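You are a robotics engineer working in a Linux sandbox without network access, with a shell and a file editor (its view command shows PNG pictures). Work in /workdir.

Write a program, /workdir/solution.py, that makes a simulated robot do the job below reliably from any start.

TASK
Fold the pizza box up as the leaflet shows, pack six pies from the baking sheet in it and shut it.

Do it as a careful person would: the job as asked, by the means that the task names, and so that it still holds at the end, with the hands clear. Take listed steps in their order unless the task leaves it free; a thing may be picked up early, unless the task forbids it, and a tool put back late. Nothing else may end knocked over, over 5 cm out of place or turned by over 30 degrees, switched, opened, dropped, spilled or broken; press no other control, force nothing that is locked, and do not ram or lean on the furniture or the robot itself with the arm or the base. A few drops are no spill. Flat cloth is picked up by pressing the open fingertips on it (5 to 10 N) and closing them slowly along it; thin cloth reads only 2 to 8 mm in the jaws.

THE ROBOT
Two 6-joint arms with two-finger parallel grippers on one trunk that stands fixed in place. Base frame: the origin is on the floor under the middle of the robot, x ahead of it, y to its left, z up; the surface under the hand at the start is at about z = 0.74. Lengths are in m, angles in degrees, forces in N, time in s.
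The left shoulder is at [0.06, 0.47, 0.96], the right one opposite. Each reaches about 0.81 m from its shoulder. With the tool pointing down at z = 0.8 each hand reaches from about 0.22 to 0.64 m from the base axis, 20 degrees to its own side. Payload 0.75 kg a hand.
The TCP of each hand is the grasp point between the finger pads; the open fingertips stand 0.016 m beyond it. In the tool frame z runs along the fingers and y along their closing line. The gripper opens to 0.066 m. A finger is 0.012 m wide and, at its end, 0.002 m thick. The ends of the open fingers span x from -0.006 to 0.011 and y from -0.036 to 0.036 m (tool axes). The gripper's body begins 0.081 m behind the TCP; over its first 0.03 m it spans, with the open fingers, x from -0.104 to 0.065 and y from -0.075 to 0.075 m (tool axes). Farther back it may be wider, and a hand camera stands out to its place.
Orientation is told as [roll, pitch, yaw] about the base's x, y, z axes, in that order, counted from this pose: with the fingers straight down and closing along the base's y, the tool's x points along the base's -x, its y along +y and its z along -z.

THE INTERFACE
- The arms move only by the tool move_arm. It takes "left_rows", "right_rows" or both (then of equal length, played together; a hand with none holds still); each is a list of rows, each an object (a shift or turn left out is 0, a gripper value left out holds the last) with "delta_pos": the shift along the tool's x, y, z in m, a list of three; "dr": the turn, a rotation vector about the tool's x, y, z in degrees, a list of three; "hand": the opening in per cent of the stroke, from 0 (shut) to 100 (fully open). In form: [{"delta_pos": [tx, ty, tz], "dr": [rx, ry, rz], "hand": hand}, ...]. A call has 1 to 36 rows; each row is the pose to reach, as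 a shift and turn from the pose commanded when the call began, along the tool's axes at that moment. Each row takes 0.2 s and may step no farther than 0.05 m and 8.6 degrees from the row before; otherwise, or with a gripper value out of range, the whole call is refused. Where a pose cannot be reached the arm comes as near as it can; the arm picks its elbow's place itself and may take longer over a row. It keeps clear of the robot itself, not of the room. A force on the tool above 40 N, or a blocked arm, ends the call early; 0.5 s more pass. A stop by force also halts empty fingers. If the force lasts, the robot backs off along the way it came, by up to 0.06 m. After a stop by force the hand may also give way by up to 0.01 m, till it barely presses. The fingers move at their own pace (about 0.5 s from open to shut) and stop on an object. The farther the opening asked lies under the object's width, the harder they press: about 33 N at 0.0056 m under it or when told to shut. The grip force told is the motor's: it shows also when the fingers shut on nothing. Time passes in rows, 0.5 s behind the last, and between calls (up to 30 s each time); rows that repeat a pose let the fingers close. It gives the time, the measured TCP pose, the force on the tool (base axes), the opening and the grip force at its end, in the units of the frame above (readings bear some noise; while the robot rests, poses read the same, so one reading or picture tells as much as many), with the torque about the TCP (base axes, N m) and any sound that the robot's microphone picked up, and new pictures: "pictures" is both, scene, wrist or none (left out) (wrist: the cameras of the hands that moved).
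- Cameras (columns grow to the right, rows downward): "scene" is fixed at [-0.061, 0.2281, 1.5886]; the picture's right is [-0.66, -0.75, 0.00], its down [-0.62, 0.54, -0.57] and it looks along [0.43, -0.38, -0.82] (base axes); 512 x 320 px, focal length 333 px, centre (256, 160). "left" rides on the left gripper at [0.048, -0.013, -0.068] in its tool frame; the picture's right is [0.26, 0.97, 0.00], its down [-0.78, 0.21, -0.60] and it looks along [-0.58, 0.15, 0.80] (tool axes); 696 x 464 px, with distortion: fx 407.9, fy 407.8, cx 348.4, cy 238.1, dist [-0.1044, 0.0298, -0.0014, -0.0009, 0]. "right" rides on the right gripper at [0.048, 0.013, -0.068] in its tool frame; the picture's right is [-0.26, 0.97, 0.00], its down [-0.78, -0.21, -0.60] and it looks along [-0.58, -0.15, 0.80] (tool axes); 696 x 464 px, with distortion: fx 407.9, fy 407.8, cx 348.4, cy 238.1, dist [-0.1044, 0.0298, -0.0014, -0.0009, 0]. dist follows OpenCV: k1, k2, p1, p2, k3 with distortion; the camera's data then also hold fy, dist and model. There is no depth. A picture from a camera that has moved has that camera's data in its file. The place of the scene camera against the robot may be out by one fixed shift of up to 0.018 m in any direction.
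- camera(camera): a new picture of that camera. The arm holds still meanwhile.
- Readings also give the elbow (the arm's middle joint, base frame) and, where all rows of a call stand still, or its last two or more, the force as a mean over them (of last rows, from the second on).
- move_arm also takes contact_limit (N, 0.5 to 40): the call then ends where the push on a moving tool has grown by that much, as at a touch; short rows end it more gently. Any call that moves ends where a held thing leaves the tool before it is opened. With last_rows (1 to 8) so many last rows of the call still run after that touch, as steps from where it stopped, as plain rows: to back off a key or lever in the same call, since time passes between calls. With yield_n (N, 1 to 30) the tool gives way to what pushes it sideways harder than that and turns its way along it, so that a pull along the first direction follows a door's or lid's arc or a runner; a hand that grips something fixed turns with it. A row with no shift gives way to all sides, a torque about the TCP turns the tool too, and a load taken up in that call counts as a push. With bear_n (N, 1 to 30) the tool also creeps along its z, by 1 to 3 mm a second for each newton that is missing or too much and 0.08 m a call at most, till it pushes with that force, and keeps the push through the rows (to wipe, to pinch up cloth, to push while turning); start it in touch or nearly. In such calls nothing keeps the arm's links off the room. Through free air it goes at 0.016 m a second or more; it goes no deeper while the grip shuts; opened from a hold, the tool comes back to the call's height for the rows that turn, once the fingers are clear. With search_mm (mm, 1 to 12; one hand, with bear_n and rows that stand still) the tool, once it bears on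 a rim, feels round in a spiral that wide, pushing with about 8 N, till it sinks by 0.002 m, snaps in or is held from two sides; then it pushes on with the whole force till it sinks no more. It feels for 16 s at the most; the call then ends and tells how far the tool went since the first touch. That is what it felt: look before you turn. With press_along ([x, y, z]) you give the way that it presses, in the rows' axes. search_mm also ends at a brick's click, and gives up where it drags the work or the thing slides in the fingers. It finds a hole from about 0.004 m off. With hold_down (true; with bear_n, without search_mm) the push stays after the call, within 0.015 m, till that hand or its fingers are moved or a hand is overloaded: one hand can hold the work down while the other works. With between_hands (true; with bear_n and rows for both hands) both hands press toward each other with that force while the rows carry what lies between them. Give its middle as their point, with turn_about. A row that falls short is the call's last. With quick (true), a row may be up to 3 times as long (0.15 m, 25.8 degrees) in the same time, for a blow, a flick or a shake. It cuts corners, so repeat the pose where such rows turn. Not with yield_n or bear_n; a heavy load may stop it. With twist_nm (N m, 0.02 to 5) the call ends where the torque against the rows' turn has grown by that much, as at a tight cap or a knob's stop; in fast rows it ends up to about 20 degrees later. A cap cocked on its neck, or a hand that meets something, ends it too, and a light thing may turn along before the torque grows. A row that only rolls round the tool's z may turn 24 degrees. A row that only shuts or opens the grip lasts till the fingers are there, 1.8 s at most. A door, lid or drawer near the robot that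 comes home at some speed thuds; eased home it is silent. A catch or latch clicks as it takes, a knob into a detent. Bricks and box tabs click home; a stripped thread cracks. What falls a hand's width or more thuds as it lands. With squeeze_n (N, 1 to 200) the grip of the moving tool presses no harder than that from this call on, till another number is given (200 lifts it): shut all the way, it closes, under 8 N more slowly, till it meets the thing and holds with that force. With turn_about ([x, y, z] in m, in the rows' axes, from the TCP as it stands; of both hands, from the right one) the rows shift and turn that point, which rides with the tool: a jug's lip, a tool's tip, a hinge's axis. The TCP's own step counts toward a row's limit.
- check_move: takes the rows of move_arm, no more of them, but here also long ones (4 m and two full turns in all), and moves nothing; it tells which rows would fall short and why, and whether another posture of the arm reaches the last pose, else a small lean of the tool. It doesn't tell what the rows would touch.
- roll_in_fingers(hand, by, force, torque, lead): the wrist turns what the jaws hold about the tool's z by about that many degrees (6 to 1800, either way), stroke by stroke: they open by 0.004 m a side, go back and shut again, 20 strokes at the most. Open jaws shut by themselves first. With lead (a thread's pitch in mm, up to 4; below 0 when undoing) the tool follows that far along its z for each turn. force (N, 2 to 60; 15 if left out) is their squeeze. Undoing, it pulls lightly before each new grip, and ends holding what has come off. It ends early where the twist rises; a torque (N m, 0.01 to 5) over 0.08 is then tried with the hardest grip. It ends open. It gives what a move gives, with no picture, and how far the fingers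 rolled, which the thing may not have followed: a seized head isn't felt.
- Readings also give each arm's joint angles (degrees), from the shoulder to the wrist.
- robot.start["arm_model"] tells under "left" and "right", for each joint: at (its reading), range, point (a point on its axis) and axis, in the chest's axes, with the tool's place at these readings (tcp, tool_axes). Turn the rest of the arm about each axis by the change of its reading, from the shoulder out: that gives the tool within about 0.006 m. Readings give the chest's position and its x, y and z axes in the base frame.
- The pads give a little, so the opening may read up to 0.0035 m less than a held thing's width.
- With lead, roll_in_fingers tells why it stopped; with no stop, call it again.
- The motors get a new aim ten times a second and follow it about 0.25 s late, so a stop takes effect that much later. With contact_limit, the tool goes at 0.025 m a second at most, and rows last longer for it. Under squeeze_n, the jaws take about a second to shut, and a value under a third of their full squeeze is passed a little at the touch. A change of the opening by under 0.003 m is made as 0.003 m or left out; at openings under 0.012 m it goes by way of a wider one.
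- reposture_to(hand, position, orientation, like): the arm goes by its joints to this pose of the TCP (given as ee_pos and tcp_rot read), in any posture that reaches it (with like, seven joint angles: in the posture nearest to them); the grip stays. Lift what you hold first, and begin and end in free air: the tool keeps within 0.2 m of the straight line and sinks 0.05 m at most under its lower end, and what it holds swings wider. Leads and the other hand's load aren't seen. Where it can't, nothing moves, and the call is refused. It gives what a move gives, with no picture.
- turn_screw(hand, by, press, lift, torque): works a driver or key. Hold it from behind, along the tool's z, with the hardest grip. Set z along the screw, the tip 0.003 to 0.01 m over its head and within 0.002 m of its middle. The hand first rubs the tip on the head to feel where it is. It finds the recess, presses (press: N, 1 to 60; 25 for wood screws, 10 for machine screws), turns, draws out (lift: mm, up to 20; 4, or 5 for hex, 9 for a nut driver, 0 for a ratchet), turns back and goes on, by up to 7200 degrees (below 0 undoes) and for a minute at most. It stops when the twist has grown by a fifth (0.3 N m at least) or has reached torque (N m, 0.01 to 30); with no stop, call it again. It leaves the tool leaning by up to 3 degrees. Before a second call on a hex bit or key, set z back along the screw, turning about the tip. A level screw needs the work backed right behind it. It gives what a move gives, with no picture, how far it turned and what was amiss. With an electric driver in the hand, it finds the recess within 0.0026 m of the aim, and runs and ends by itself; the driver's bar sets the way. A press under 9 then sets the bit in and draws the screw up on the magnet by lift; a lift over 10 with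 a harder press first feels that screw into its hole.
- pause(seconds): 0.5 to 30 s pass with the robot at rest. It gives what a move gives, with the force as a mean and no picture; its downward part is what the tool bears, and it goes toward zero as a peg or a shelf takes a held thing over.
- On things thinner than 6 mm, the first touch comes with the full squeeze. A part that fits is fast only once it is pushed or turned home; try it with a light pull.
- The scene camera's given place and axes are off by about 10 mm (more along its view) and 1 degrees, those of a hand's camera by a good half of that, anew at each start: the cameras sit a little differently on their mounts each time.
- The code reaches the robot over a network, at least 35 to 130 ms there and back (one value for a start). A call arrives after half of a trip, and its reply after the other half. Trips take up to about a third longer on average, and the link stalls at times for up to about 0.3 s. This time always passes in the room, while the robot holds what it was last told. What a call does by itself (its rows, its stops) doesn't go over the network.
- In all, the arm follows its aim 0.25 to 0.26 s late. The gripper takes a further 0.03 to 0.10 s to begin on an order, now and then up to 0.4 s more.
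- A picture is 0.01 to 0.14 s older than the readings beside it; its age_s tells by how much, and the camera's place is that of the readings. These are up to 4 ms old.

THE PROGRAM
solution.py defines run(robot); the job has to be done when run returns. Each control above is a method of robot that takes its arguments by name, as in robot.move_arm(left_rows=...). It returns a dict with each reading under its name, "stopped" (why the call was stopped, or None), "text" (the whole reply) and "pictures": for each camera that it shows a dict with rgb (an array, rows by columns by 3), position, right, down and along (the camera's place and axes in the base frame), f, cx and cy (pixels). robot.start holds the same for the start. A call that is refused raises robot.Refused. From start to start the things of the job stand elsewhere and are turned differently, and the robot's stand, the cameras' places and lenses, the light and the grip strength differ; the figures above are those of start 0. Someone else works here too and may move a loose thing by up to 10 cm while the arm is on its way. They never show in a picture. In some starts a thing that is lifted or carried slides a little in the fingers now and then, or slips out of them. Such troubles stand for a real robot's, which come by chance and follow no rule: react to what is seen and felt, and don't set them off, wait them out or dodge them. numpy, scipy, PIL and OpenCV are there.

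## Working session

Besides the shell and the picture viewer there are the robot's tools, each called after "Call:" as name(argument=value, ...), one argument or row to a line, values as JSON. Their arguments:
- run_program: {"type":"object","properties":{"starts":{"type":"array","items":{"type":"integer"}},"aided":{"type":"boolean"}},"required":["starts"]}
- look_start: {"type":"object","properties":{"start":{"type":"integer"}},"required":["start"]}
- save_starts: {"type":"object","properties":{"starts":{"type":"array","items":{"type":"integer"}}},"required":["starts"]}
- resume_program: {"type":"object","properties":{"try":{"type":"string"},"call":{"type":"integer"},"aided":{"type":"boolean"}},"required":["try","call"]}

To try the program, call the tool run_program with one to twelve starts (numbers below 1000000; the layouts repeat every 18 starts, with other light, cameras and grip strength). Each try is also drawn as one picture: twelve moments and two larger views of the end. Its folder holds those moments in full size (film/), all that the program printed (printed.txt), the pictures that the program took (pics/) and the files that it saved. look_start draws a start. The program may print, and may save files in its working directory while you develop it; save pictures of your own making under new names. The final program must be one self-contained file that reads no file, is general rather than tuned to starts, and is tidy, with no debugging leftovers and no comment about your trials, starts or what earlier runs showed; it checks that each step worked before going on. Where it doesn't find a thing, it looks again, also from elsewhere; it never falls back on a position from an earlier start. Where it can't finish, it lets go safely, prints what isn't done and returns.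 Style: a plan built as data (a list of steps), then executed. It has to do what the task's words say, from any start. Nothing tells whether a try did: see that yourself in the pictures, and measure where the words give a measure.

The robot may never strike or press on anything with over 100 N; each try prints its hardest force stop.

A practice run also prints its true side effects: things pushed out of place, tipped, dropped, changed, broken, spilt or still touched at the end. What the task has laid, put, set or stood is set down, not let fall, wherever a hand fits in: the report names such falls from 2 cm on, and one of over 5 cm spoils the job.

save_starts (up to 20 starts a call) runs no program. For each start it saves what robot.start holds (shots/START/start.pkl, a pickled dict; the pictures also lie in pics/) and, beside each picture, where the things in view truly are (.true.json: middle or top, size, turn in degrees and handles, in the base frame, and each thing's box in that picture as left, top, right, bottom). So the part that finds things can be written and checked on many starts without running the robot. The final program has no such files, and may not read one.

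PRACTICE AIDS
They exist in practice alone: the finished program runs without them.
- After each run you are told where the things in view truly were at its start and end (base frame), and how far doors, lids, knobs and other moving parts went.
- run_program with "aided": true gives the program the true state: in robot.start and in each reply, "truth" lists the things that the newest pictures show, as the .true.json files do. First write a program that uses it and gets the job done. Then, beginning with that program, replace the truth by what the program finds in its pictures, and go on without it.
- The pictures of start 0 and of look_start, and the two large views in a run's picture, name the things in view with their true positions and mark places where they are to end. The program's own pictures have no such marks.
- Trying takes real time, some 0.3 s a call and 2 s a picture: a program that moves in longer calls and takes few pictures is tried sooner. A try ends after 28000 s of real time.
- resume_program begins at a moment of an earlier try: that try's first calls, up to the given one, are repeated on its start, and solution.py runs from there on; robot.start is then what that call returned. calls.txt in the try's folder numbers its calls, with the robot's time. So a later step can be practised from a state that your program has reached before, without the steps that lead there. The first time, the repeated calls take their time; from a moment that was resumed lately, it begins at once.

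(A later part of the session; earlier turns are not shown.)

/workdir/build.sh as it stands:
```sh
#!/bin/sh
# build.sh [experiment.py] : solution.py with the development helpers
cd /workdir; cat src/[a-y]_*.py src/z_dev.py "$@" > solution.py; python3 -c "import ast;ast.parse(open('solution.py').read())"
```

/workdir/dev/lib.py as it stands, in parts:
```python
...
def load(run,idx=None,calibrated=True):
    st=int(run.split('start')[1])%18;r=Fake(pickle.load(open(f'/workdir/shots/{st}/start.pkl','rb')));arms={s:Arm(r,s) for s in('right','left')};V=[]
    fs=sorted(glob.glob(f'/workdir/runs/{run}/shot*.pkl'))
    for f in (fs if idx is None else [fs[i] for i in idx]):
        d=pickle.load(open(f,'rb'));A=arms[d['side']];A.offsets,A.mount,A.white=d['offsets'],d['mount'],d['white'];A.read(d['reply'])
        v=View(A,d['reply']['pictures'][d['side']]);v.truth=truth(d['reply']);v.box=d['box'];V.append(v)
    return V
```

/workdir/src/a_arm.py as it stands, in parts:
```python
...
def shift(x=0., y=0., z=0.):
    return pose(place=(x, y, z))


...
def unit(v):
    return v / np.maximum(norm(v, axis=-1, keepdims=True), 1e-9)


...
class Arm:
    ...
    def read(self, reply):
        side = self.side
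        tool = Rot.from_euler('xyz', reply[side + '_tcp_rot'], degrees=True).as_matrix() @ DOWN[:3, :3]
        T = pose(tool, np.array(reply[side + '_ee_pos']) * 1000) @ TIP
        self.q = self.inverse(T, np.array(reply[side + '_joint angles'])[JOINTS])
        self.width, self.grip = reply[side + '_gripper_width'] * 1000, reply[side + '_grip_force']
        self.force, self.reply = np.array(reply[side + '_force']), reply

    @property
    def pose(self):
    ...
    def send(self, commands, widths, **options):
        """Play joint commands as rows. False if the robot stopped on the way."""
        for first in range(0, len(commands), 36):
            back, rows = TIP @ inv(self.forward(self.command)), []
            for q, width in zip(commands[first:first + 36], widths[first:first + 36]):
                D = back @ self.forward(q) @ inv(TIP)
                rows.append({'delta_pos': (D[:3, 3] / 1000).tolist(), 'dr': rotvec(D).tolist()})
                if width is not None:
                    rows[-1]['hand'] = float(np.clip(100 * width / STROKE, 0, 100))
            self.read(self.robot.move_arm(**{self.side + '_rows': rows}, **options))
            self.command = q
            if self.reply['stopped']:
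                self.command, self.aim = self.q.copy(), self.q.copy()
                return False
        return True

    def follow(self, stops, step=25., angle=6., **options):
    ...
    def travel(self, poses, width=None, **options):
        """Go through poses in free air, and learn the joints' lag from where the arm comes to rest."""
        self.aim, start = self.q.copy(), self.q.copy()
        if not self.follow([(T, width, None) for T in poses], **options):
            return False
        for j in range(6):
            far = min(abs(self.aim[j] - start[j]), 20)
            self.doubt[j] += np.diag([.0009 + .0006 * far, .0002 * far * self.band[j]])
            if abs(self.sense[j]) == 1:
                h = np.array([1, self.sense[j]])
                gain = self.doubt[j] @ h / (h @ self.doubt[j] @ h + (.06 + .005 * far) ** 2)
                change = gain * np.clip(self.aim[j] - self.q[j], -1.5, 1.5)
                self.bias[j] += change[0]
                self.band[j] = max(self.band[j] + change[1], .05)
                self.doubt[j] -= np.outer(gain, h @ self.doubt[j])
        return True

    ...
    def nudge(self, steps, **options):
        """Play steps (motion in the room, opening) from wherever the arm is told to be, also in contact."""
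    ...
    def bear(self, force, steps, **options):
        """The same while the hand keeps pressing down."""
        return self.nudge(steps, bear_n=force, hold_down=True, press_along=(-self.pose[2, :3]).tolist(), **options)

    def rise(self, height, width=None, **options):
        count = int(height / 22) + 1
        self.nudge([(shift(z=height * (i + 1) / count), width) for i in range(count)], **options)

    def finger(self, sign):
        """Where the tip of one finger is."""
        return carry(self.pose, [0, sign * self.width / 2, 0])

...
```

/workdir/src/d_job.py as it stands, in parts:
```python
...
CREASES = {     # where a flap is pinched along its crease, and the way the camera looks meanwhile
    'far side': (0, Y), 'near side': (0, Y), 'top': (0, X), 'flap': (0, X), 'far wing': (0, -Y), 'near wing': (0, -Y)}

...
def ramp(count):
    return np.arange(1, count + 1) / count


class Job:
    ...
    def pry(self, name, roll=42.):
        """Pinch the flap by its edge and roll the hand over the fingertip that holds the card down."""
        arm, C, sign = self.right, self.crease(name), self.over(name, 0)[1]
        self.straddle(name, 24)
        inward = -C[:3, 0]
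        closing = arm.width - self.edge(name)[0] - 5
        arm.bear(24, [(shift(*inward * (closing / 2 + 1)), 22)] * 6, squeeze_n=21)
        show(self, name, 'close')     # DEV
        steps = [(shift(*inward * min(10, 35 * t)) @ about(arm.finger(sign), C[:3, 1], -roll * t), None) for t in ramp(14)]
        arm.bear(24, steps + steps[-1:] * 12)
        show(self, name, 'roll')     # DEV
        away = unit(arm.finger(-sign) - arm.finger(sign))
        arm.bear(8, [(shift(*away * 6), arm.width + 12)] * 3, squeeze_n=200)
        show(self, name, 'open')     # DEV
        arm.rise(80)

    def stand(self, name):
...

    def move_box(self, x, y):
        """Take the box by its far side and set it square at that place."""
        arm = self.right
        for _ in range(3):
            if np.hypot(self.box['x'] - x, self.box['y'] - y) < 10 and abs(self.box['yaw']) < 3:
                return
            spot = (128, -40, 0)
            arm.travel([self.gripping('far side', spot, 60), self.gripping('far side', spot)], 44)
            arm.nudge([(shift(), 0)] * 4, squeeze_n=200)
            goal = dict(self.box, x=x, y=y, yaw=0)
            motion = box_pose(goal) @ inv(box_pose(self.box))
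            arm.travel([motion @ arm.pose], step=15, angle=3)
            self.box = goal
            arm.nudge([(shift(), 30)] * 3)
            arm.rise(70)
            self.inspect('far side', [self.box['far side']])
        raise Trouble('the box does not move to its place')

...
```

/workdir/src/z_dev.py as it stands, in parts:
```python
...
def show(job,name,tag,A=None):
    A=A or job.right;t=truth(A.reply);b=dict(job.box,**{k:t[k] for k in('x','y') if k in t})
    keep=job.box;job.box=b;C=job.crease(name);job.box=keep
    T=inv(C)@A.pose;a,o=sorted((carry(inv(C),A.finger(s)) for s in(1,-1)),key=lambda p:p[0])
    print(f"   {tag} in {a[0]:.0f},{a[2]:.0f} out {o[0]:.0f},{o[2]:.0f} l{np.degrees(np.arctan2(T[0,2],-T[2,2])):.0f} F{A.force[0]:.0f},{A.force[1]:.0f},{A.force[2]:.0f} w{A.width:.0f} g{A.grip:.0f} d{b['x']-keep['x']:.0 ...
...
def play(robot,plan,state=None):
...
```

View /workdir/pics/a.png

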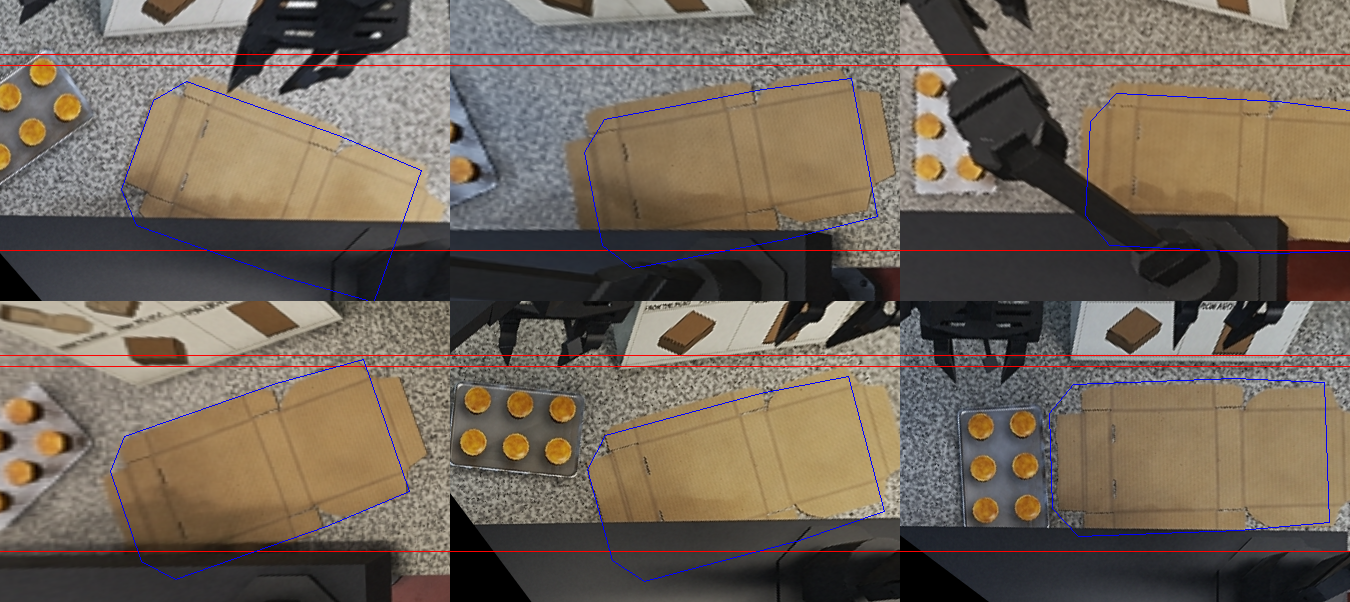

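View /workdir/start0/pics/000_scene.png

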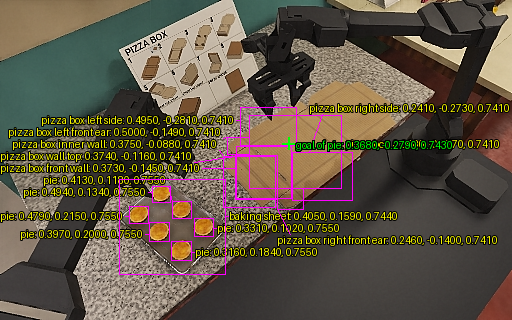

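```bash
cd /workdir && ls pics runs runs/019_start0 && cat dev/lib.py dev/fake.py dev/lay.py && cat runs/019_start0/printed.txt | tail -50; python3 -c "
import numpy as np;np.set_printoptions(suppress=True,precision=3);print(np.load('dev/boxposes.npy'))"
```

```text
pics:
a.png
b.png
blank.png
cal0.png
cal2.png
cal7.png
m0.png
m1.png

runs:
002_start0
003_start0
003_start2
003_start7
004_start0
005_start0
006_start0
007_start0
008_start0
009_start0
010_start0
011_start0
012_start0
013_start0
014_start0
015_start0
016_start0
017_start0
017_start13
017_start5
018_start0
019_start0
020_start0
021_start0

runs/019_start0:
calls.txt
film
film.png
pics
printed.txt
shot000.pkl
shot001.pkl
shot002.pkl
shot003.pkl
shot004.pkl
shot005.pkl
shot006.pkl
shot007.pkl
shot008.pkl
shot009.pkl
shot010.pkl
shot011.pkl
shot012.pkl
shot013.pkl
shot014.pkl
shot015.pkl
shot016.pkl
shot017.pkl
shot018.pkl
shot019.pkl
shot020.pkl
shot021.pkl
shot022.pkl
shot023.pkl
shot024.pkl
shot025.pkl
shot026.pkl
shot027.pkl
solution.py
state29.pkl
state60.pkl
state67.pkl
import pickle,sys,glob,time,json
for f in sorted(glob.glob('/workdir/src/[a-y]_*.py')): exec(compile(open(f).read(),f,'exec'))
np.set_printoptions(suppress=True,linewidth=200,precision=1)
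class Fake:
    def __init__(s,start): s.start=start
def draw(v,box,reach=3,scale=1):
    im=v.rgb.astype(np.uint8).copy();im[v.hidden>0]=(im[v.hidden>0]*.6+[0,30,60]).astype(np.uint8)
    im=cv2.resize(im,None,fx=scale,fy=scale,interpolation=cv2.INTER_AREA)
    n,f,p,nn,b=v.edges(box)
    for u,k in zip(p,b): cv2.circle(im,tuple(np.round(u*scale).astype(int).tolist()),1,[(0,0,255),(0,255,0),(255,0,255)][int(k)],-1)
    for u in v.matches(box,reach)[2]: im[int(round(u[1]*scale))%im.shape[0],int(round(u[0]*scale))%im.shape[1]]=(255,255,255)
    return im
def sheet(ims,name,cols=3):
    ims=list(ims)+[ims[0]*0]*(-len(ims)%cols)
    cv2.imwrite('/workdir/pics/'+name,np.vstack([np.hstack(ims[i:i+cols]) for i in range(0,len(ims),cols)])[...,::-1])
BP=np.load('/workdir/dev/boxposes.npy')*[1000,1000,1]
exec(open('/workdir/src/z_dev.py').read().split('SHOTS=')[0])
def load(run,idx=None,calibrated=True):
    st=int(run.split('start')[1])%18;r=Fake(pickle.load(open(f'/workdir/shots/{st}/start.pkl','rb')));arms={s:Arm(r,s) for s in('right','left')};V=[]
    fs=sorted(glob.glob(f'/workdir/runs/{run}/shot*.pkl'))
    for f in (fs if idx is None else [fs[i] for i in idx]):
        d=pickle.load(open(f,'rb'));A=arms[d['side']];A.offsets,A.mount,A.white=d['offsets'],d['mount'],d['white'];A.read(d['reply'])
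        v=View(A,d['reply']['pictures'][d['side']]);v.truth=truth(d['reply']);v.box=d['box'];V.append(v)
    return V
# kinematic stand-in: checks the code paths and the reach, with stored pictures
from lib import *
exec(open('/workdir/solution.py').read())
import os;os.makedirs('/tmp/fk',exist_ok=True);os.chdir('/tmp/fk')
class Robot:
    class Refused(Exception): pass
    def __init__(s):
        s.start=pickle.load(open('/workdir/shots/0/start.pkl','rb'));s.A={k:Arm(s,k) for k in('left','right')};s.r=dict(s.start);s.low=[]
    def put(s,side,T,w=None):
        A=s.A[side];q=A.inverse(T@TIP,A.q)
        if apart(A.forward(q),T@TIP)[0]>1 or (q<A.range[:,0]).any() or (q>A.range[:,1]).any() or q[2]<15: print('!! reach',side,T[:3,3],q)
        if abs(q-A.q).max()>25 and w!='j': print('!! jump',side,A.q,q)
        A.q=q;s.r=dict(s.r);s.r[side+'_ee_pos']=T[:3,3]/1000;s.r[side+'_tcp_rot']=Rot.from_matrix((T@DOWN)[:3,:3]).as_euler('xyz',degrees=True);s.r[side+'_joint angles']=np.insert(q,2,0)
        if w is not None and w!='j': s.r[side+'_gripper_width']=max(w*.00066,.002)
    def move_arm(s,**a):
        for side in s.A:
            rows=a.get(side+'_rows',[]);assert len(rows)<=36;T=s.A[side].forward(s.A[side].q)@inv(TIP);P=np.eye(4)
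            for r in rows:
                D=twist(np.r_[r['dr'],np.array(r['delta_pos'])*1000]);f,t=apart(P,D);assert f<50 and t<8.6,(f,t);P=D;s.put(side,T@D,r.get('hand'))
        return s.r
    def reposture_to(s,hand,position,orientation,like):
        s.A[hand].q=np.array(like)[JOINTS];s.put(hand,pose(Rot.from_euler('xyz',orientation,degrees=True).as_matrix(),np.array(position)*1000)@DOWN,'j');return s.r
    def pause(s,seconds): return s.r
def survey(s): s.box=flat_box(368,-277,-2);s.table=740
def look(s,arm,T,hinges={},guesses=({},)): arm.swing(T);s.box.update(guesses[-1])
Job.survey=survey;Job.look=look;show=lambda *a:0
if __name__=='__main__': run(Robot())
import json,glob,numpy as np,cv2,pickle
BP=np.load('dev/boxposes.npy')
def things(s):
    o=[]
    for f in sorted(glob.glob(f'shots/{s}/pics/*.true.json')):
        for t in json.load(open(f))['things']:
            if not any(t['name']==u['name'] and t.get('centre')==u.get('centre') for u in o): o.append(t)
    return o
def R(a): a=np.radians(a);return np.array([[np.cos(a),-np.sin(a)],[np.sin(a),np.cos(a)]])
if __name__=='__main__':
  im=np.full((3*400,6*300,3),255,np.uint8)
  for s in range(18):
    T=things(s);sh=[t for t in T if t['name']=='baking sheet'];pies=[t['centre'][:2] for t in T if t['name']=='pie']
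    other=set(t['name'] for t in T if not t['name'].startswith('pizza') and t['name'] not in('pie','baking sheet'))
    if not sh: print(s,'no sheet');continue
    sh=sh[0];P=np.array([[1,1],[1,-1],[-1,-1],[-1,1]])*np.array(sh['size'][:2])/2@R(sh['yaw']).T+sh['centre'][:2]
    E=np.vstack([a+(b-a)*np.linspace(0,1,50)[:,None] for a,b in zip(P,np.roll(P,1,0))])
    m=E[abs(E[:,0]-.37)<.11]
    print(s,'box',BP[s].round(2),'sheet',sh['centre'][:2],sh['yaw'],'ymin',P[:,1].min().round(3),'ymin@.37',m[:,1].min().round(3) if len(m) else None,len(pies),other)
    px=lambda p:np.round(np.c_[(s%6)*300+150-(np.atleast_2d(p)[:,1]+.2)*250,(s//6)*400+300-np.atleast_2d(p)[:,0]*250]).astype(np.int32)
   roll in 7,4 out 28,4 l2 F-1,2,6 w21 g0 d-1,-4,0 t0 a-0.0 stopped in row 4 (right hand): the force
   open in 3,3 out 36,4 l1 F0,-2,18 w32 g0 d-0,-4,0 t0 a-0.0 
 look22 sh0.66 ov1.00 at 387,-287,-0 err[ 0.9  4.5 -1.3 -0.1] near side=-3/0.0
   bear in -3,14 out 63,11 l-3 F0,0,3 w66 g0 d-1,-4,0 t0 a0.0 
   close in 15,10 out 37,9 l-3 F-3,-2,1 w22 g0 d-1,-4,0 t0 a0.0 
   roll in 12,4 out 34,5 l4 F-0,2,6 w21 g0 d-1,-4,0 t0 a-0.0 stopped in row 4 (right hand): the force
   open in 9,4 out 42,6 l4 F1,-2,17 w33 g0 d0,-4,0 t0 a-0.0 
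 look23 sh0.63 ov1.00 at 389,-286,-0 err[ 1.6  4.7 -1.2 -0.2] near side=-3/-0.0
stopped: stopped in row 6 (right hand): the force on the tool passed its limit at 82 N (the readings are from after the stop); the commanded pose is now the measured one
stopped: stopped in row 2 (right hand): the force on the tool passed its limit at 54 N (the readings are from after the stop); the commanded pose is now the measured one
   bear in -11,5 out 55,1 l-4 F-1,-1,4 w66 g0 d-2,-5,0 t0 a-0.0 stopped in row 3 (right hand): the force
   close in 29,5 out 50,3 l-4 F-2,-2,2 w22 g0 d21,-6,-3 t0 a-0.0 
   roll in 28,4 out 50,3 l-1 F1,1,5 w22 g1 d21,-6,-3 t0 a-0.0 stopped in row 3 (right hand): the force
   open in 23,4 out 57,3 l-2 F2,-2,14 w34 g0 d22,-6,-3 t0 a-0.0 
 look24 sh0.67 ov0.99 at 412,-287,-3 err[ 1.1  4.7 -1.3  0.2] near side=0/-0.0
stopped: stopped in row 6 (right hand): the force on the tool passed its limit at 72 N (the readings are from after the stop); the commanded pose is now the measured one
stopped: stopped in row 2 (right hand): the force on the tool passed its limit at 55 N (the readings are from after the stop); the commanded pose is now the measured one
   bear in -17,8 out 49,4 l-4 F-2,-2,1 w66 g0 d-1,-5,-0 t0 a-0.1 stopped in row 3 (right hand): the force
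   close in -1,7 out 23,6 l-4 F-3,-3,2 w24 g0 d-0,-5,-0 t0 a-0.0 
   roll in -1,4 out 19,4 l1 F-0,1,7 w20 g0 d-0,-5,-0 t0 a0.0 stopped in row 4 (right hand): the force
   open in -6,4 out 26,4 l1 F-2,-3,20 w32 g0 d1,-5,-0 t0 a0.0 
 look25 sh0.64 ov0.99 at 414,-287,-3 err[ 1.4  4.6 -0.6  0.2] near side=3/0.0
stopped: stopped in row 6 (right hand): the force on the tool passed its limit at 70 N (the readings are from after the stop); the commanded pose is now the measured one
stopped: stopped in row 2 (right hand): the force on the tool passed its limit at 52 N (the readings are from after the stop); the commanded pose is now the measured one
   bear in -10,6 out 56,1 l-4 F-2,-2,3 w66 g0 d-1,-5,-0 t0 a0.0 stopped in row 3 (right hand): the force
   close in 27,5 out 51,3 l-4 F-4,-2,2 w24 g0 d20,-8,-2 t0 a-0.0 
   roll in 29,4 out 50,4 l-0 F0,1,6 w21 g0 d21,-9,-2 t0 a-0.0 stopped in row 3 (right hand): the force
   open in 23,4 out 56,4 l-1 F0,-3,19 w32 g0 d21,-9,-2 t0 a-0.0 
 look26 sh0.68 ov0.99 at 436,-291,-5 err[ 1.1  5.1 -1.4  0. ] near side=2/-0.0
stopped: stopped in row 7 (right hand): the force on the tool passed its limit at 79 N (the readings are from after the stop); the commanded pose is now the measured one
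stopped: stopped in row 2 (right hand): the force on the tool passed its limit at 52 N (the readings are from after the stop); the commanded pose is now the measured one
   bear in -14,5 out 52,1 l-4 F-3,-2,0 w66 g0 d-0,-5,-0 t0 a-0.1 stopped in row 4 (right hand): the force
   close in 27,5 out 51,3 l-4 F-3,-4,2 w24 g0 d26,-9,-3 t0 a-0.0 
   roll in 29,3 out 50,4 l1 F1,1,6 w21 g0 d27,-9,-3 t0 a-0.0 stopped in row 3 (right hand): the force
   open in 28,4 out 61,3 l-0 F1,0,10 w33 g0 d30,-9,-3 t0 a-0.0 
 look27 sh0.67 ov1.00 at 467,-296,-8 err[ 1.1  4.4 -1.4 -0. ] near side=3/-0.0
Traceback (most recent call last):
  File "solution.py", line 868, in run
    play(robot,[('survey',),('raise_flap','far side',70),('move_box',382,-290),('raise_flap','near side',70),('raise_flap','top',18),('fold_ear','far front ear'),('fold_ear','near back ear')])
    ~~~~^^^^^^^^^^^^^^^^^^^^^^^^^^^^^^^^^^^^^^^^^^^^^^^^^^^^^^^^^^^^^^^^^^^^^^^^^^^^^^^^^^^^^^^^^^^^^^^^^^^^^^^^^^^^^^^^^^^^^^^^^^^^^^^^^^^^^^^^^^^^^^^^^^^^^^^^^^^^^^^^^^^^^^^^^^^^^^^^^^^^^^^^
  File "solution.py", line 863, in play
    (getattr(job,step) if isinstance(step,str) else lambda *a:step(job,*a))(*args)
    ~~~~~~~~~~~~~~~~~~~~~~~~~~~~~~~~~~~~~~~~~~~~~~~~~~~~~~~~~~~~~~~~~~~~~~~^^^^^^^
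  File "solution.py", line 762, in raise_flap
    raise Trouble(f'the {name} does not stay up')
<run_path>.Trouble: the near side does not stay up
[[  0.368  -0.277  -1.921]
 [  0.398  -0.317 -13.657]
 [  0.45   -0.35  -13.105]
 [  0.329  -0.243   8.323]
 [  0.3    -0.274 -19.455]
 [  0.393  -0.109  17.502]
 [  0.412  -0.314 -22.699]
 [  0.467  -0.282 -14.139]
 [  0.43   -0.295 -14.196]
 [  0.303  -0.294  10.757]
 [  0.314  -0.386  -2.788]
 [  0.385  -0.356 -26.855]
 [  0.404  -0.238 -20.154]
 [  0.348  -0.313   1.847]
 [  0.3    -0.251  19.348]
 [  0.393  -0.24   19.593]
 [  0.287  -0.304  14.898]
 [  0.429  -0.147  -8.265]]
```

```bash
cd /workdir && python3 - <<'E'
import re
p='src/a_arm.py';s=open(p).read()
s=s.replace("""        self.force, self.reply = np.array(reply[side + '_force']), reply
""","""        self.force, self.reply = np.array(reply[side + '_force']), reply
        self.short = 'out of reach' in reply.get('text', '')
""")
s=s.replace("""            if self.reply['stopped']:
                self.command, self.aim = self.q.copy(), self.q.copy()
                return False
        return True
""","""            if self.reply['stopped'] or self.short:
                self.command, self.aim = self.q.copy(), self.q.copy()
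                return False
        return True
""")
s=s.replace("""                self.bias[j] += change[0]
                self.band[j] = max(self.band[j] + change[1], .05)
""","""                self.bias[j] = np.clip(self.bias[j] + change[0], -1.5, 1.5)
                self.band[j] = np.clip(self.band[j] + change[1], .05, 1.3)
""")
open(p,'w').write(s)
E
python3 - <<'E'
import pickle
f=open('/workdir/runs/019_start0/../021_start0/log.pkl','rb')
try:
  while 1:
    d=pickle.load(f)
    if d['notes']: print(d['n'],d['call'],d['notes'])
except EOFError: pass
E
ls runs/020_start0; sed -n 1,12p runs/019_start0/printed.txt; sed -n 12,45p runs/019_start0/printed.txt | cut -c1-150
```

```text
69 check_move ["right hand would fall short: row 2 (row 2: the arm would meet the robot's body; short by 0.019 m and 0.0 degrees; no clear posture reaches the last pose from here; it does with the tool turned by [-11.0, 11.0, 0.0] degrees about the base axes)"]
70 check_move ['every row is in reach']
71 check_move ['every row is in reach']
72 check_move ["right hand would fall short: row 2 (row 2: the arm would meet the robot's body; short by 0.061 m and 0.0 degrees; no clear posture reaches the last pose from here; it does with the tool turned by [0.0, 15.0, 0.0] degrees about the base axes)"]
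73 check_move ["right hand would fall short: row 2 (row 2: the arm would meet the robot's body; short by 0.019 m and 0.0 degrees; no clear posture reaches the last pose from here; it does with the tool turned by [-11.0, 11.0, 0.0] degrees about the base axes)"]
74 check_move ['every row is in reach']
75 check_move ["right hand would fall short: row 2 (row 2: the arm would meet the robot's body; short by 0.018 m and 0.0 degrees; no clear posture reaches the last pose from here; it does with the tool turned by [-11.0, 11.0, 0.0] degrees about the base axes)"]
76 check_move ['every row is in reach']
77 check_move ['every row is in reach']
78 check_move ["right hand would fall short: row 2 (row 2: the arm would meet the robot's body; short by 0.051 m and 0.0 degrees; no clear posture reaches the last pose from here; it does with the tool turned by [-11.0, 11.0, 0.0] degrees about the base axes)"]
79 check_move ["right hand would fall short: row 2 (row 2: the arm would meet the robot's body; short by 0.008 m and 0.0 degrees; no clear posture reaches the last pose from here; it does with the tool turned by [-11.0, 11.0, 0.0] degrees about the base axes)"]
80 check_move ['every row is in reach']
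81 check_move ["right hand would fall short: row 2 (row 2: the arm would meet the robot's body; short by 0.005 m and 0.0 degrees; no clear posture reaches the last pose from here; it does with the tool turned by [-11.0, 11.0, 0.0] degrees about the base axes)"]
82 check_move ['every row is in reach']
83 check_move ['every row is in reach']
84 check_move ["right hand would fall short: row 2 (row 2: the arm would meet the robot's body; short by 0.061 m and 0.0 degrees; no clear posture reaches the last pose from here; it does with the tool turned by [0.0, 15.0, 0.0] degrees about the base axes)"]
85 check_move ["right hand would fall short: row 2 (row 2: the arm would meet the robot's body; short by 0.019 m and 0.0 degrees; no clear posture reaches the last pose from here; it does with the tool turned by [-11.0, 11.0, 0.0] degrees about the base axes)"]
86 check_move ['every row is in reach']
87 check_move ["right hand would fall short: row 2 (row 2: the arm would meet the robot's body; short by 0.018 m and 0.0 degrees; no clear posture reaches the last pose from here; it does with the tool turned by [-11.0, 11.0, 0.0] degrees about the base axes)"]
88 check_move ['every row is in reach']
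89 check_move ['every row is in reach']
90 check_move ["right hand would fall short: row 2 (row 2: the arm would meet the robot's body; short by 0.055 m and 0.0 degrees; no clear posture reaches the last pose from here; it does with the tool turned by [0.0, 15.0, 0.0] degrees about the base axes)"]
91 check_move ["right hand would fall short: row 2 (row 2: the arm would meet the robot's body; short by 0.016 m and 0.0 degrees; no clear posture reaches the last pose from here; it does with the tool turned by [0.0, 15.0, 0.0] degrees about the base axes)"]
92 check_move ['every row is in reach']
93 check_move ['every row is in reach']
94 check_move ["right hand would fall short: row 2 (row 2: the arm would meet the robot's body; short by 0.015 m and 0.0 degrees; no clear posture reaches the last pose from here; it does with the tool turned by [0.0, 15.0, 0.0] degrees about the base axes)"]
95 check_move ['every row is in reach']
96 check_move ["right hand would fall short: row 2 (row 2: the arm would meet the robot's body; short by 0.077 m and 0.0 degrees; no clear posture reaches the last pose from here; it does with the tool turned by [0.0, 15.0, 0.0] degrees about the base axes)"]
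97 check_move ["right hand would fall short: row 2 (row 2: the arm would meet the robot's body; short by 0.016 m and 0.0 degrees; no clear posture reaches the last pose from here; it does with the tool turned by [0.0, 15.0, 0.0] degrees about the base axes)"]
98 check_move ['every row is in reach']
99 check_move ['every row is in reach']
100 check_move ["right hand would fall short: row 2 (row 2: the arm would meet the robot's body; short by 0.015 m and 0.0 degrees; no clear posture reaches the last pose from here; it does with the tool turned by [0.0, 15.0, 0.0] degrees about the base axes)"]
101 check_move ['every row is in reach']
102 check_move ["right hand would fall short: row 2 (row 2: the arm would meet the robot's body; short by 0.018 m and 0.0 degrees; no clear posture reaches the last pose from here; it does with the tool turned by [-11.0, 11.0, 0.0] degrees about the base axes)"]
103 check_move ['every row is in reach']
104 check_move ['every row is in reach']
105 check_move ["right hand would fall short: row 2 (row 2: the arm would meet the robot's body; short by 0.011 m and 0.0 degrees; no clear posture reaches the last pose from here; it does with the tool turned by [-11.0, 11.0, 0.0] degrees about the base axes)"]
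106 check_move ["right hand would fall short: row 2 (row 2: the arm would meet the robot's body; short by 0.009 m and 0.0 degrees; no clear posture reaches the last pose from here; it does with the tool turned by [-11.0, 11.0, 0.0] degrees about the base axes)"]
107 check_move ['every row is in reach']
108 check_move ["right hand would fall short: row 2 (row 2: the arm would meet the robot's body; short by 0.033 m and 0.0 degrees; no clear posture reaches the last pose from here; it does with the tool turned by [-11.0, 11.0, 0.0] degrees about the base axes)"]
109 check_move ['every row is in reach']
110 check_move ['every row is in reach']
111 check_move ["right hand would fall short: row 2 (row 2: the arm would meet the robot's body; short by 0.018 m and 0.0 degrees; no clear posture reaches the last pose from here; it does with the tool turned by [-11.0, 11.0, 0.0] degrees about the base axes)"]
112 check_move ['every row is in reach']
113 check_move ['every row is in reach']
114 check_move ["right hand would fall short: row 2 (row 2: the arm would meet the robot's body; short by 0.022 m and 0.0 degrees; no clear posture reaches the last pose from here; it does with the tool turned by [-11.0, 11.0, 0.0] degrees about the base axes)"]
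115 check_move ['every row is in reach']
116 check_move ['every row is in reach']
117 check_move ["right hand would fall short: row 2 (row 2: the arm would meet the robot's body; short by 0.016 m and 0.0 degrees; no clear posture reaches the last pose from here; it does with the tool turned by [-11.0, 11.0, 0.0] degrees about the base axes)"]
118 check_move ['every row is in reach']
119 check_move ['every row is in reach']
120 check_move ["right hand would fall short: row 2 (row 2: the arm would meet the robot's body; short by 0.018 m and 0.0 degrees; no clear posture reaches the last pose from here; it does with the tool turned by [-11.0, 11.0, 0.0] degrees about the base axes)"]
121 check_move ['every row is in reach']
122 check_move ['every row is in reach']
123 check_move ["right hand would fall short: row 2 (row 2: the arm would meet the robot's body; short by 0.012 m and 0.0 degrees; no clear posture reaches the last pose from here; it does with the tool turned by [-11.0, 11.0, 0.0] degrees about the base axes)"]
124 check_move ["right hand would fall short: row 2 (row 2: the arm would meet the robot's body; short by 0.006 m and 0.0 degrees; another posture of the arm reaches the last pose)"]
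125 check_move ['every row is in reach']
126 check_move ["right hand would fall short: row 2 (row 2: the arm would meet the robot's body; short by 0.067 m and 0.0 degrees; no clear posture reaches the last pose from here; it does with the tool turned by [-6.0, 14.0, 0.0] degrees about the base axes)"]
127 check_move ["right hand would fall short: row 2 (row 2: the arm would meet the robot's body; short by 0.019 m and 0.0 degrees; no clear posture reaches the last pose from here; it does with the tool turned by [-14.0, 5.0, 0.0] degrees about the base axes)"]
128 check_move ['every row is in reach']
129 check_move ['every row is in reach']
130 check_move ["right hand would fall short: row 2 (row 2: the arm would meet the robot's body; short by 0.019 m and 0.0 degrees; no clear posture reaches the last pose from here; it does with the tool turned by [-14.0, 5.0, 0.0] degrees about the base axes)"]
calls.txt
film
film.png
log.pkl
pics
printed.txt
shot000.pkl
solution.py
state77.pkl
== survey @ 0
calibration [2.  0.6 0.9 1.  1.3 2.  0.5 1.1 1.1 1.3 0.9 1.2 1. ] [  -0.2   -0.1    0.1    1.7   -0.7    1.7    0.2    0.    -0.    -0.     0.3   -0.    -0.2    0.     0.2   -0.5    0.5    0.2   -0.     0.2    0.    -0.3   -0.    -0.   369.4 -274.4   -1.8  739.9]
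== raise_flap far side 70 @ 29
 look13 sh0.65 ov0.98 at 370,-273,-2 err[1.7 4.1 0.1 0.2] far side=-2/0.0
   bear in -1,3 out 63,0 l-3 F-12,-5,27 w64 g0 d-2,-4,-0 t0 a0.0 
   close in 3,3 out 51,2 l-2 F-1,-1,18 w48 g19 d2,-3,-0 t0 a0.5 
   roll in 2,4 out 17,17 l40 F-11,-4,30 w20 g0 d8,-5,1 t0 a8.5 
   open in 1,4 out 25,23 l39 F4,4,6 w31 g0 d6,-7,1 t0 a8.5 
 look14 sh0.72 ov0.98 at 372,-278,-1 err[ 0.9  4.6 -1.2  0.1] far side=9/8.5
   bear in -3,3 out 61,0 l-3 F-15,-5,28 w64 g0 d-1,-5,-0 t0 a8.5 
   close in 2,3 out 51,2 l-2 F-1,-1,20 w48 g19 d2,-5,-0 t0 a9.2 
   roll in 1,4 out 37,36 l42 F-8,-4,35 w48 g19 d2,-5,-0 t0 a52.8 
   roll in 1,4 out 37,36 l42 F-8,-4,35 w48 g19 d2,-5,-0 t0 a52.8 
   open in 3,7 out 43,44 l43 F2,2,0 w54 g0 d3,-4,-0 t0 a25.2 stopped in row 2 (right hand): the force
 look15 sh0.73 ov0.99 at 376,-278,-1 err[ 1.4  4.2 -1.3  0.3] far side=27/25.2
   bear in -0,3 out 64,1 l-3 F-12,-5,28 w64 g0 d-1,-4,-0 t0 a25.2 
   shut in 2,12 out 5,12 l-1 F8,3,13 w3 g10 d3,-4,-0 t0 a82.2 
   lean in -2,5 out -0,7 l43 F-4,1,18 w3 g9 d3,-4,-0 t0 a127.4 
   held in -3,5 out -1,7 l44 F-2,1,16 w3 g10 d4,-4,-0 t0 a128.1 
   open in -9,4 out 7,1 l-8 F-1,-0,10 w17 g0 d-4,-8,-0 t0 a75.9 
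 look16 sh0.71 ov0.99 at 359,-281,2 err[ 1.6  3.5 -0.6  0.6] far side=77/75.9
== move_box 382 -290 @ 60
 look17 sh0.75 ov0.99 at 380,-287,1 err[ 2.4  3.9 -0.   0.8] far side=77/75.5
== raise_flap near side 70 @ 67
 look18 sh0.65 ov1.00 at 379,-286,1 err[ 0.9  4.8 -0.3  0.6] near side=-2/0.0
   bear in -7,16 out 59,12 l-4 F0,0,2 w66 g0 d-1,-5,-1 t0 a0.0 
   close in 10,12 out 34,10 l-4 F-3,-2,1 w24 g0 d-1,-5,-1 t0 a0.0 
   roll in 8,4 out 29,5 l4 F1,1,6 w22 g0 d-1,-4,-1 t0 a-0.0 stopped in row 5 (right hand): the force
   open in 6,4 out 39,6 l4 F2,-1,13 w34 g0 d2,-5,-1 t0 a-0.0 
 look19 sh0.66 ov1.00 at 382,-287,0 err[ 0.9  4.  -1.1  0.2] near side=-3/0.0
   bear in -8,14 out 58,10 l-3 F0,0,2 w66 g0 d-1,-4,-0 t0 a0.0 
   close in 10,10 out 34,9 l-3 F-2,-2,1 w24 g0 d-1,-4,-0 t0 a0.0 
   roll in 8,3 out 30,5 l4 F0,1,6 w22 g0 d-1,-4,-0 t0 a-0.0 stopped in row 4 (right hand): the force
   open in 6,3 out 40,5 l4 F0,-1,17 w34 g0 d2,-4,-0 t0 a-0.0 
 look20 sh0.65 ov0.99 at 385,-287,-0 err[ 1.7  4.2 -0.3 -0.1] near side=-3/-0.0
   bear in -5,16 out 61,12 l-3 F-0,-0,2 w66 g0 d-2,-4,0 t0 a-0.0 
   close in 13,12 out 35,10 l-3 F-2,-2,1 w22 g0 d-2,-4,0 t0 a-0.0 
   roll in 10,4 out 32,5 l4 F-1,1,7 w21 g0 d-1,-4,0 t0 a-0.0 stopped in row 5 (right hand): the force
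   open in 6,4 out 39,5 l3 F0,-2,17 w33 g0 d0,-4,0 t0 a-0.0 
 look21 sh0.63 ov0.99 at 386,-287,-0 err[ 1.   4.3 -1.1 -0.1] near side=-3/0.0
   bear in -8,8 out 58,4 l-4 F2,3,-5 w66 g0 d-1,-4,0 t0 a0.0 
   close in 8,8 out 33,6 l-4 F-0,-1,1 w24 g0 d-1,-4,0 t0 a0.0 
   roll in 7,4 out 28,4 l2 F-1,2,6 w21 g0 d-1,-4,0 t0 a-0.0 stopped in row 4 (right hand): the force
   open in 3,3 out 36,4 l1 F0,-2,18 w32 g0 d-0,-4,0 t0 a-0.0 
 look22 sh0.66 ov1.00 at 387,-287,-0 err[ 0.9  4.5 -1.3 -0.1] near side=-3/0.0
   bear in -3,14 out 63,11 l-3 F0,0,3 w66 g0 d-1,-4,0 t0 a0.0 
```

```bash
cd /workdir && python3 - <<'E'
p='src/d_job.py';s=open(p).read()
s=s.replace("""'far side': (0, Y), 'near side': (0, Y),""","""'far side': (60, Y), 'near side': (70, Y),""")
s=s.replace("""        away = unit(arm.finger(-sign) - arm.finger(sign))
        arm.bear(8, [(shift(*away * 6), arm.width + 12)] * 3, squeeze_n=200)
        show(self, name, 'open')     # DEV
        arm.rise(80)
""","""        away, width = unit(arm.finger(-sign) - arm.finger(sign)), arm.width
        arm.nudge([(shift(*away * 8 * t + Z * 4), width + 12 * t) for t in ramp(3)], squeeze_n=200)
        show(self, name, 'open')     # DEV
        arm.rise(80)
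""")
s=s.replace("""    def move_box(self, x, y):""","""    def move_box(self, x, y, yaw):""")
s=s.replace("abs(self.box['yaw']) < 3:","abs(self.box['yaw'] - yaw) < 3:")
s=s.replace("goal = dict(self.box, x=x, y=y, yaw=0)","goal = dict(self.box, x=x, y=y, yaw=yaw)")
open(p,'w').write(s)
E
cat > exp/e1.py <<'E'
def run(robot):
    play(robot,[('move_box',390,-290,-6),('raise_flap','near side',70),('raise_flap','top',18),('fold_ear','far front ear'),('fold_ear','near back ear')],'/workdir/runs/019_start0/state67.pkl')
E
./build.sh exp/e1.py; sed 's/;p=.*//' exp/e1.py >/dev/null; python3 - <<'E'
import pickle
d=pickle.load(open('/workdir/runs/019_start0/state67.pkl','rb'));print(d['job'],d['right']['bias'],d['right']['band'],d['right']['offsets'])
E
```

```text
{'box': {'x': np.float64(380.40743316224103), 'y': np.float64(-287.06705660330556), 'z': np.float64(739.4982024839485), 'roll': np.float64(-0.04885723224029763), 'pitch': np.float64(0.0013451949672391734), 'yaw': np.float64(0.8019168570290037), 'front': 0.0, 'top': 0.0, 'lip': 0.0, 'back': 0.0, 'lid': 0.0, 'flap': 0.0, 'far side': np.float64(76.76531355781268), 'far front ear': 0.0, 'far back ear': 0.0, 'far wing': 0.0, 'near side': 0.0, 'near front ear': 0.0, 'near back ear': 0.0, 'near wing': 0.0}, 'table': np.float64(739.8841324793985)} [-0.16452613 -0.7137334  -0.22848059  0.00136094 -0.25450073 -0.09898449] [0.19894986 0.3744383  0.23483711 0.12606387 0.12734192 0.14295039] [-0.2478284  -0.07705844  0.11569052  1.65809847 -0.68886337  1.69843942]
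```

Call:
resume_program(
  try="019_start0",
  call=67,
  aided=true,
)

```text
start 0: the program crashed; ended at 279 s after 94 calls; force stops 13, the hardest at 51 N; side effects: none; picture: runs/022_start0/film.png
truly, at the start (base frame, m): pizza box middle [0.368, -0.277, 0.741], turned 178.0 degrees; pie middle [0.316, 0.184, 0.755], turned -74.0 degrees; pizza box inside top [0.368, -0.279, 0.743], turned 178.0 degrees; pie middle [0.413, 0.118, 0.755], turned 138.0 degrees; pie middle [0.479, 0.215, 0.755], turned -148.0 degrees; pie middle [0.331, 0.102, 0.755], turned 175.0 degrees; pie middle [0.494, 0.134, 0.755], turned 101.0 degrees; pie middle [0.397, 0.2, 0.755], turned -111.0 degrees; baking sheet middle [0.405, 0.159, 0.744], turned 101.0 degrees; pizza box front wall middle [0.373, -0.145, 0.741], turned to -0.0 degrees (shut 90.0, open 0.0); pizza box wall top middle [0.374, -0.116, 0.741], turned to -0.0 degrees (shut 90.0, open 0.0); pizza box right front ear middle [0.246, -0.14, 0.741], turned to -0.0 degrees (shut 90.0, open 0.0); pizza box inner wall middle [0.375, -0.088, 0.741], turned to 0.0 degrees (shut 90.0, open 0.0); pizza box right side middle [0.241, -0.273, 0.741], turned to 0.0 degrees (shut 90.0, open 0.0); pizza box left front ear middle [0.5, -0.149, 0.741], turned to -0.0 degrees (shut 90.0, open 0.0); pizza box left side middle [0.495, -0.281, 0.741], turned to 0.0 degrees (shut 90.0, open 0.0)
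truly, at the end (base frame, m): pizza box middle [0.493, -0.306, 0.742], turned 159.0 degrees; pie middle [0.316, 0.184, 0.755], turned -74.0 degrees; pie middle [0.413, 0.118, 0.755], turned 138.0 degrees; pie middle [0.479, 0.215, 0.755], turned -148.0 degrees; pie middle [0.331, 0.102, 0.755], turned 175.0 degrees; pie middle [0.494, 0.134, 0.755], turned 101.0 degrees; pie middle [0.397, 0.2, 0.755], turned -111.0 degrees; pizza box right front ear middle [0.42, -0.137, 0.742], turned to 0.5 degrees (shut 90.0, open 0.0); pizza box right side middle [0.374, -0.261, 0.742], turned to 0.0 degrees (shut 90.0, open 0.0); pizza box front wall middle [0.539, -0.182, 0.742], turned to 0.0 degrees (shut 90.0, open 0.0); pizza box wall top middle [0.549, -0.155, 0.742], turned to -0.0 degrees (shut 90.0, open 0.0); pizza box inner wall middle [0.559, -0.128, 0.742], turned to -0.0 degrees (shut 90.0, open 0.0); pizza box right back ear middle [0.328, -0.385, 0.742], turned to 0.7 degrees (shut 90.0, open 0.0); pizza box back wall middle [0.446, -0.43, 0.742], turned to -0.0 degrees (shut 90.0, open 0.0); pizza box left front ear middle [0.64, -0.219, 0.766], turned to 0.0 degrees (shut 90.0, open 0.0); pizza box left side middle [0.594, -0.344, 0.766], turned to 75.1 degrees (shut 90.0, open 0.0)
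truly, parts that move: pizza box front wall turns from 90 (shut) to 0 (open) degrees: -0 at the start, -0 to -0 on the way, 0 at the end; pizza box wall top turns from 90 (shut) to 0 (open) degrees: -0 at the start, -0 to -0 on the way, -0 at the end; pizza box right front ear turns from 90 (shut) to 0 (open) degrees: -0 at the start, -0 to 0.5 on the way, 0.5 at the end; pizza box inner wall turns from 90 (shut) to 0 (open) degrees: 0 at the start, 0 to 0 on the way, -0 at the end; pizza box right side turns from 90 (shut) to 0 (open) degrees: 0 at the start, -0.4 to 0 on the way, 0 at the end; pizza box left front ear turns from 90 (shut) to 0 (open) degrees: -0 at the start, -0 to -0 on the way, 0 at the end; pizza box left side turns from 90 (shut) to 0 (open) degrees: 0 at the start, 0 to 76 on the way, 75.1 at the end; pizza box left back ear turns from 90 (shut) to 0 (open) degrees: 0 at the start, 0 to 0 on the way, 0 at the end
60,0 l-4 F-3,-2,21 w66 g0 d-2,-5,-0 t0 a-0.0 
   close in 8,3 out 50,1 l-4 F-12,-7,20 w42 g19 d-1,-5,-0 t0 a0.0 
   roll in 12,3 out 50,2 l-2 F0,0,2 w37 g3 d1,-5,-1 t0 a-0.0 stopped in row 3 (right hand): the force
   open in 11,3 out 61,2 l-2 F5,5,-2 w49 g1 d-0,-6,-1 t0 a-0.0 
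 look7 sh0.59 ov0.97 at 470,-300,-17 err[ 1.8  5.2 -1.4  0.5] near side=2/-0.0
   bear in -7,5 out 59,1 l-4 F-1,-1,7 w66 g0 d-2,-5,-0 t0 a-0.0 stopped in row 5 (right hand): the force
   close in 23,5 out 47,4 l-4 F-2,-1,0 w24 g0 d12,-9,-2 t0 a0.0 
   roll in 24,5 out 39,17 l38 F-2,-1,-1 w18 g0 d17,-7,-3 t0 a-0.0 stopped in row 18 (right hand): the forc
   open in 24,5 out 48,24 l39 F8,4,-2 w31 g0 d16,-7,-3 t0 a-0.0 
 look8 sh0.57 ov0.96 at 488,-302,-19 err[ 2.1  4.5 -1.3  0.6] near side=2/-0.0
   bear in -5,5 out 60,0 l-4 F-3,-3,22 w66 g0 d-2,-5,-1 t0 a-0.0 
   close in 8,3 out 50,1 l-4 F-11,-5,22 w42 g19 d-2,-5,-1 t0 a-0.0 
   roll in 10,4 out 25,15 l39 F-9,-8,37 w18 g0 d1,-4,-1 t0 a-0.0 
   open in 11,4 out 32,21 l38 F3,-0,25 w28 g0 d1,-4,-1 t0 a-0.0 
 look9 sh0.56 ov0.98 at 489,-302,-19 err[ 1.9  5.3 -1.1  0.6] near side=2/-0.0
   bear in -4,4 out 62,0 l-4 F-11,-9,28 w66 g0 d-2,-5,-1 t0 a-0.0 
   close in 11,3 out 50,1 l-4 F-11,-5,17 w38 g19 d0,-4,-1 t0 a-0.0 
   roll in 16,4 out 29,15 l38 F-9,-8,37 w18 g0 d5,-3,-2 t0 a-0.0 
   open in 16,4 out 37,20 l38 F0,-2,28 w26 g0 d5,-3,-2 t0 a-0.0 
 look10 sh0.58 ov0.98 at 494,-301,-20 err[ 1.3  5.  -1.2  0.7] near side=2/0.0
Traceback (most recent call last):
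  File "solution.py", line 874, in run
    play(robot,[('move_box',390,-290,-6),('raise_flap','near side',70),('raise_flap','top',18),('fold_ear','far front ear'),('fold_ear','near back ear')],'/workdir/runs/019_start0/state67.pkl')
    ~~~~^^^^^^^^^^^^^^^^^^^^^^^^^^^^^^^^^^^^^^^^^^^^^^^^^^^^^^^^^^^^^^^^^^^^^^^^^^^^^^^^^^^^^^^^^^^^^^^^^^^^^^^^^^^^^^^^^^^^^^^^^^^^^^^^^^^^^^^^^^^^^^^^^^^^^^^^^^^^^^^^^^^^^^^^^^^^^^^^^^^^^^^^^
  File "solution.py", line 869, in play
    (getattr(job,step) if isinstance(step,str) else lambda *a:step(job,*a))(*args)
    ~~~~~~~~~~~~~~~~~~~~~~~~~~~~~~~~~~~~~~~~~~~~~~~~~~~~~~~~~~~~~~~~~~~~~~~^^^^^^^
  File "solution.py", line 762, in raise_flap
    raise Trouble(f'the {name} does not stay up')
<run_path>.Trouble: the near side does not stay up
```

```bash
cd /workdir && grep -v '^stopped' runs/022_start0/printed.txt | head -42 | cut -c1-150; python3 - <<'E'
import pickle
f=open('/workdir/runs/022_start0/log.pkl','rb')
try:
  while 1:
    d=pickle.load(f)
    if d['notes'] and d['n']<95: print(d['n'],d['call'],[n[:170] for n in d['notes']])
except EOFError: pass
E
```

```text
== move_box 390 -290 -6 @ 67
 look0 sh0.76 ov0.99 at 388,-290,-4 err[ 1.7  3.4 -0.   0.1] far side=77/75.9
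== raise_flap near side 70 @ 74
 look1 sh0.58 ov0.99 at 387,-289,-4 err[ 0.9  4.4 -0.6  0. ] near side=0/0.0
   bear in -6,5 out 60,1 l-4 F-0,1,6 w66 g0 d-1,-4,-0 t0 a0.0 stopped in row 4 (right hand): the force
   close in 24,5 out 48,3 l-4 F-1,-2,0 w24 g0 d12,-7,-2 t0 a-0.4 
   roll in 26,4 out 47,5 l3 F-0,2,6 w21 g0 d14,-7,-2 t0 a-0.0 stopped in row 4 (right hand): the force
   open in 29,5 out 62,7 l3 F3,4,-4 w33 g0 d15,-7,-3 t0 a-0.0 
 look2 sh0.57 ov0.99 at 403,-291,-6 err[ 1.3  4.6 -1.5  0.7] near side=2/-0.0
   bear in -6,5 out 60,1 l-4 F0,1,5 w66 g0 d-1,-5,-1 t0 a-0.0 stopped in row 4 (right hand): the force
   close in 24,5 out 48,4 l-4 F-1,-2,-1 w24 g0 d12,-7,-3 t0 a-0.2 
   roll in 23,4 out 44,5 l3 F1,3,5 w21 g0 d12,-7,-3 t0 a-0.0 stopped in row 4 (right hand): the force
   open in 24,4 out 57,6 l3 F4,4,-2 w33 g0 d13,-7,-3 t0 a-0.0 
 look3 sh0.57 ov0.99 at 417,-294,-9 err[ 1.4  4.3 -1.4  0.4] near side=2/-0.0
   bear in -4,5 out 61,1 l-4 F-1,1,5 w66 g0 d-1,-4,-0 t0 a-0.0 stopped in row 4 (right hand): the force
   close in 24,5 out 48,3 l-4 F-1,-1,2 w24 g0 d11,-6,-2 t0 a-0.1 
   roll in 26,4 out 47,4 l2 F3,2,5 w21 g0 d14,-5,-2 t0 a-0.0 stopped in row 4 (right hand): the force
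   open in 27,4 out 59,5 l2 F4,4,-1 w33 g0 d14,-6,-2 t0 a-0.0 
 look4 sh0.55 ov0.99 at 433,-295,-11 err[ 2.2  4.7 -1.   0.2] near side=1/-0.0
   bear in -6,5 out 59,0 l-4 F-2,-0,5 w66 g0 d-2,-5,-0 t0 a-0.0 stopped in row 5 (right hand): the force
   close in 24,5 out 48,3 l-4 F-3,-3,-0 w24 g0 d11,-8,-2 t0 a-0.0 
   roll in 25,5 out 39,16 l39 F2,1,-2 w18 g0 d15,-6,-3 t0 a-0.0 stopped in row 17 (right hand): the forc
   open in 27,5 out 50,23 l39 F6,4,-5 w30 g0 d15,-7,-2 t0 a-0.0 
 look5 sh0.56 ov0.98 at 449,-297,-13 err[ 1.2  4.9 -1.4 -0.2] near side=1/-0.0
   bear in -5,5 out 61,1 l-4 F-1,-0,4 w66 g1 d-1,-5,0 t0 a-0.0 stopped in row 5 (right hand): the force
   close in 25,5 out 48,3 l-4 F-1,-1,2 w24 g0 d12,-9,-3 t0 a-0.0 
   roll in 26,5 out 42,18 l39 F-2,-1,-1 w20 g0 d17,-7,-3 t0 a-0.0 stopped in row 17 (right hand): the forc
   open in 27,5 out 51,25 l39 F7,5,-2 w32 g0 d17,-7,-3 t0 a-0.0 
 look6 sh0.56 ov0.98 at 468,-299,-16 err[ 2.3  4.7 -1.   0.1] near side=3/-0.0
   bear in -5,5 out 60,0 l-4 F-3,-2,21 w66 g0 d-2,-5,-0 t0 a-0.0 
   close in 8,3 out 50,1 l-4 F-12,-7,20 w42 g19 d-1,-5,-0 t0 a0.0 
   roll in 12,3 out 50,2 l-2 F0,0,2 w37 g3 d1,-5,-1 t0 a-0.0 stopped in row 3 (right hand): the force
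   open in 11,3 out 61,2 l-2 F5,5,-2 w49 g1 d-0,-6,-1 t0 a-0.0 
 look7 sh0.59 ov0.97 at 470,-300,-17 err[ 1.8  5.2 -1.4  0.5] near side=2/-0.0
   bear in -7,5 out 59,1 l-4 F-1,-1,7 w66 g0 d-2,-5,-0 t0 a-0.0 stopped in row 5 (right hand): the force
   close in 23,5 out 47,4 l-4 F-2,-1,0 w24 g0 d12,-9,-2 t0 a0.0 
   roll in 24,5 out 39,17 l38 F-2,-1,-1 w18 g0 d17,-7,-3 t0 a-0.0 stopped in row 18 (right hand): the forc
   open in 24,5 out 48,24 l39 F8,4,-2 w31 g0 d16,-7,-3 t0 a-0.0 
 look8 sh0.57 ov0.96 at 488,-302,-19 err[ 2.1  4.5 -1.3  0.6] near side=2/-0.0
   bear in -5,5 out 60,0 l-4 F-3,-3,22 w66 g0 d-2,-5,-1 t0 a-0.0 
   close in 8,3 out 50,1 l-4 F-11,-5,22 w42 g19 d-2,-5,-1 t0 a-0.0 
   roll in 10,4 out 25,15 l39 F-9,-8,37 w18 g0 d1,-4,-1 t0 a-0.0 
79 move_arm ['stopped in row 4 (right hand): the force on the tool passed its limit at 48 N (the readings are from after the stop); the commanded pose is now the measured one']
81 move_arm ['stopped in row 4 (right hand): the force on the tool passed its limit at 45 N (the readings are from after the stop); the commanded pose is now the measured one']
88 move_arm ['stopped in row 4 (right hand): the force on the tool passed its limit at 51 N (the readings are from after the stop); the commanded pose is now the measured one']
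90 move_arm ['stopped in row 4 (right hand): the force on the tool passed its limit at 43 N (the readings are from after the stop); the commanded pose is now the measured one']
```

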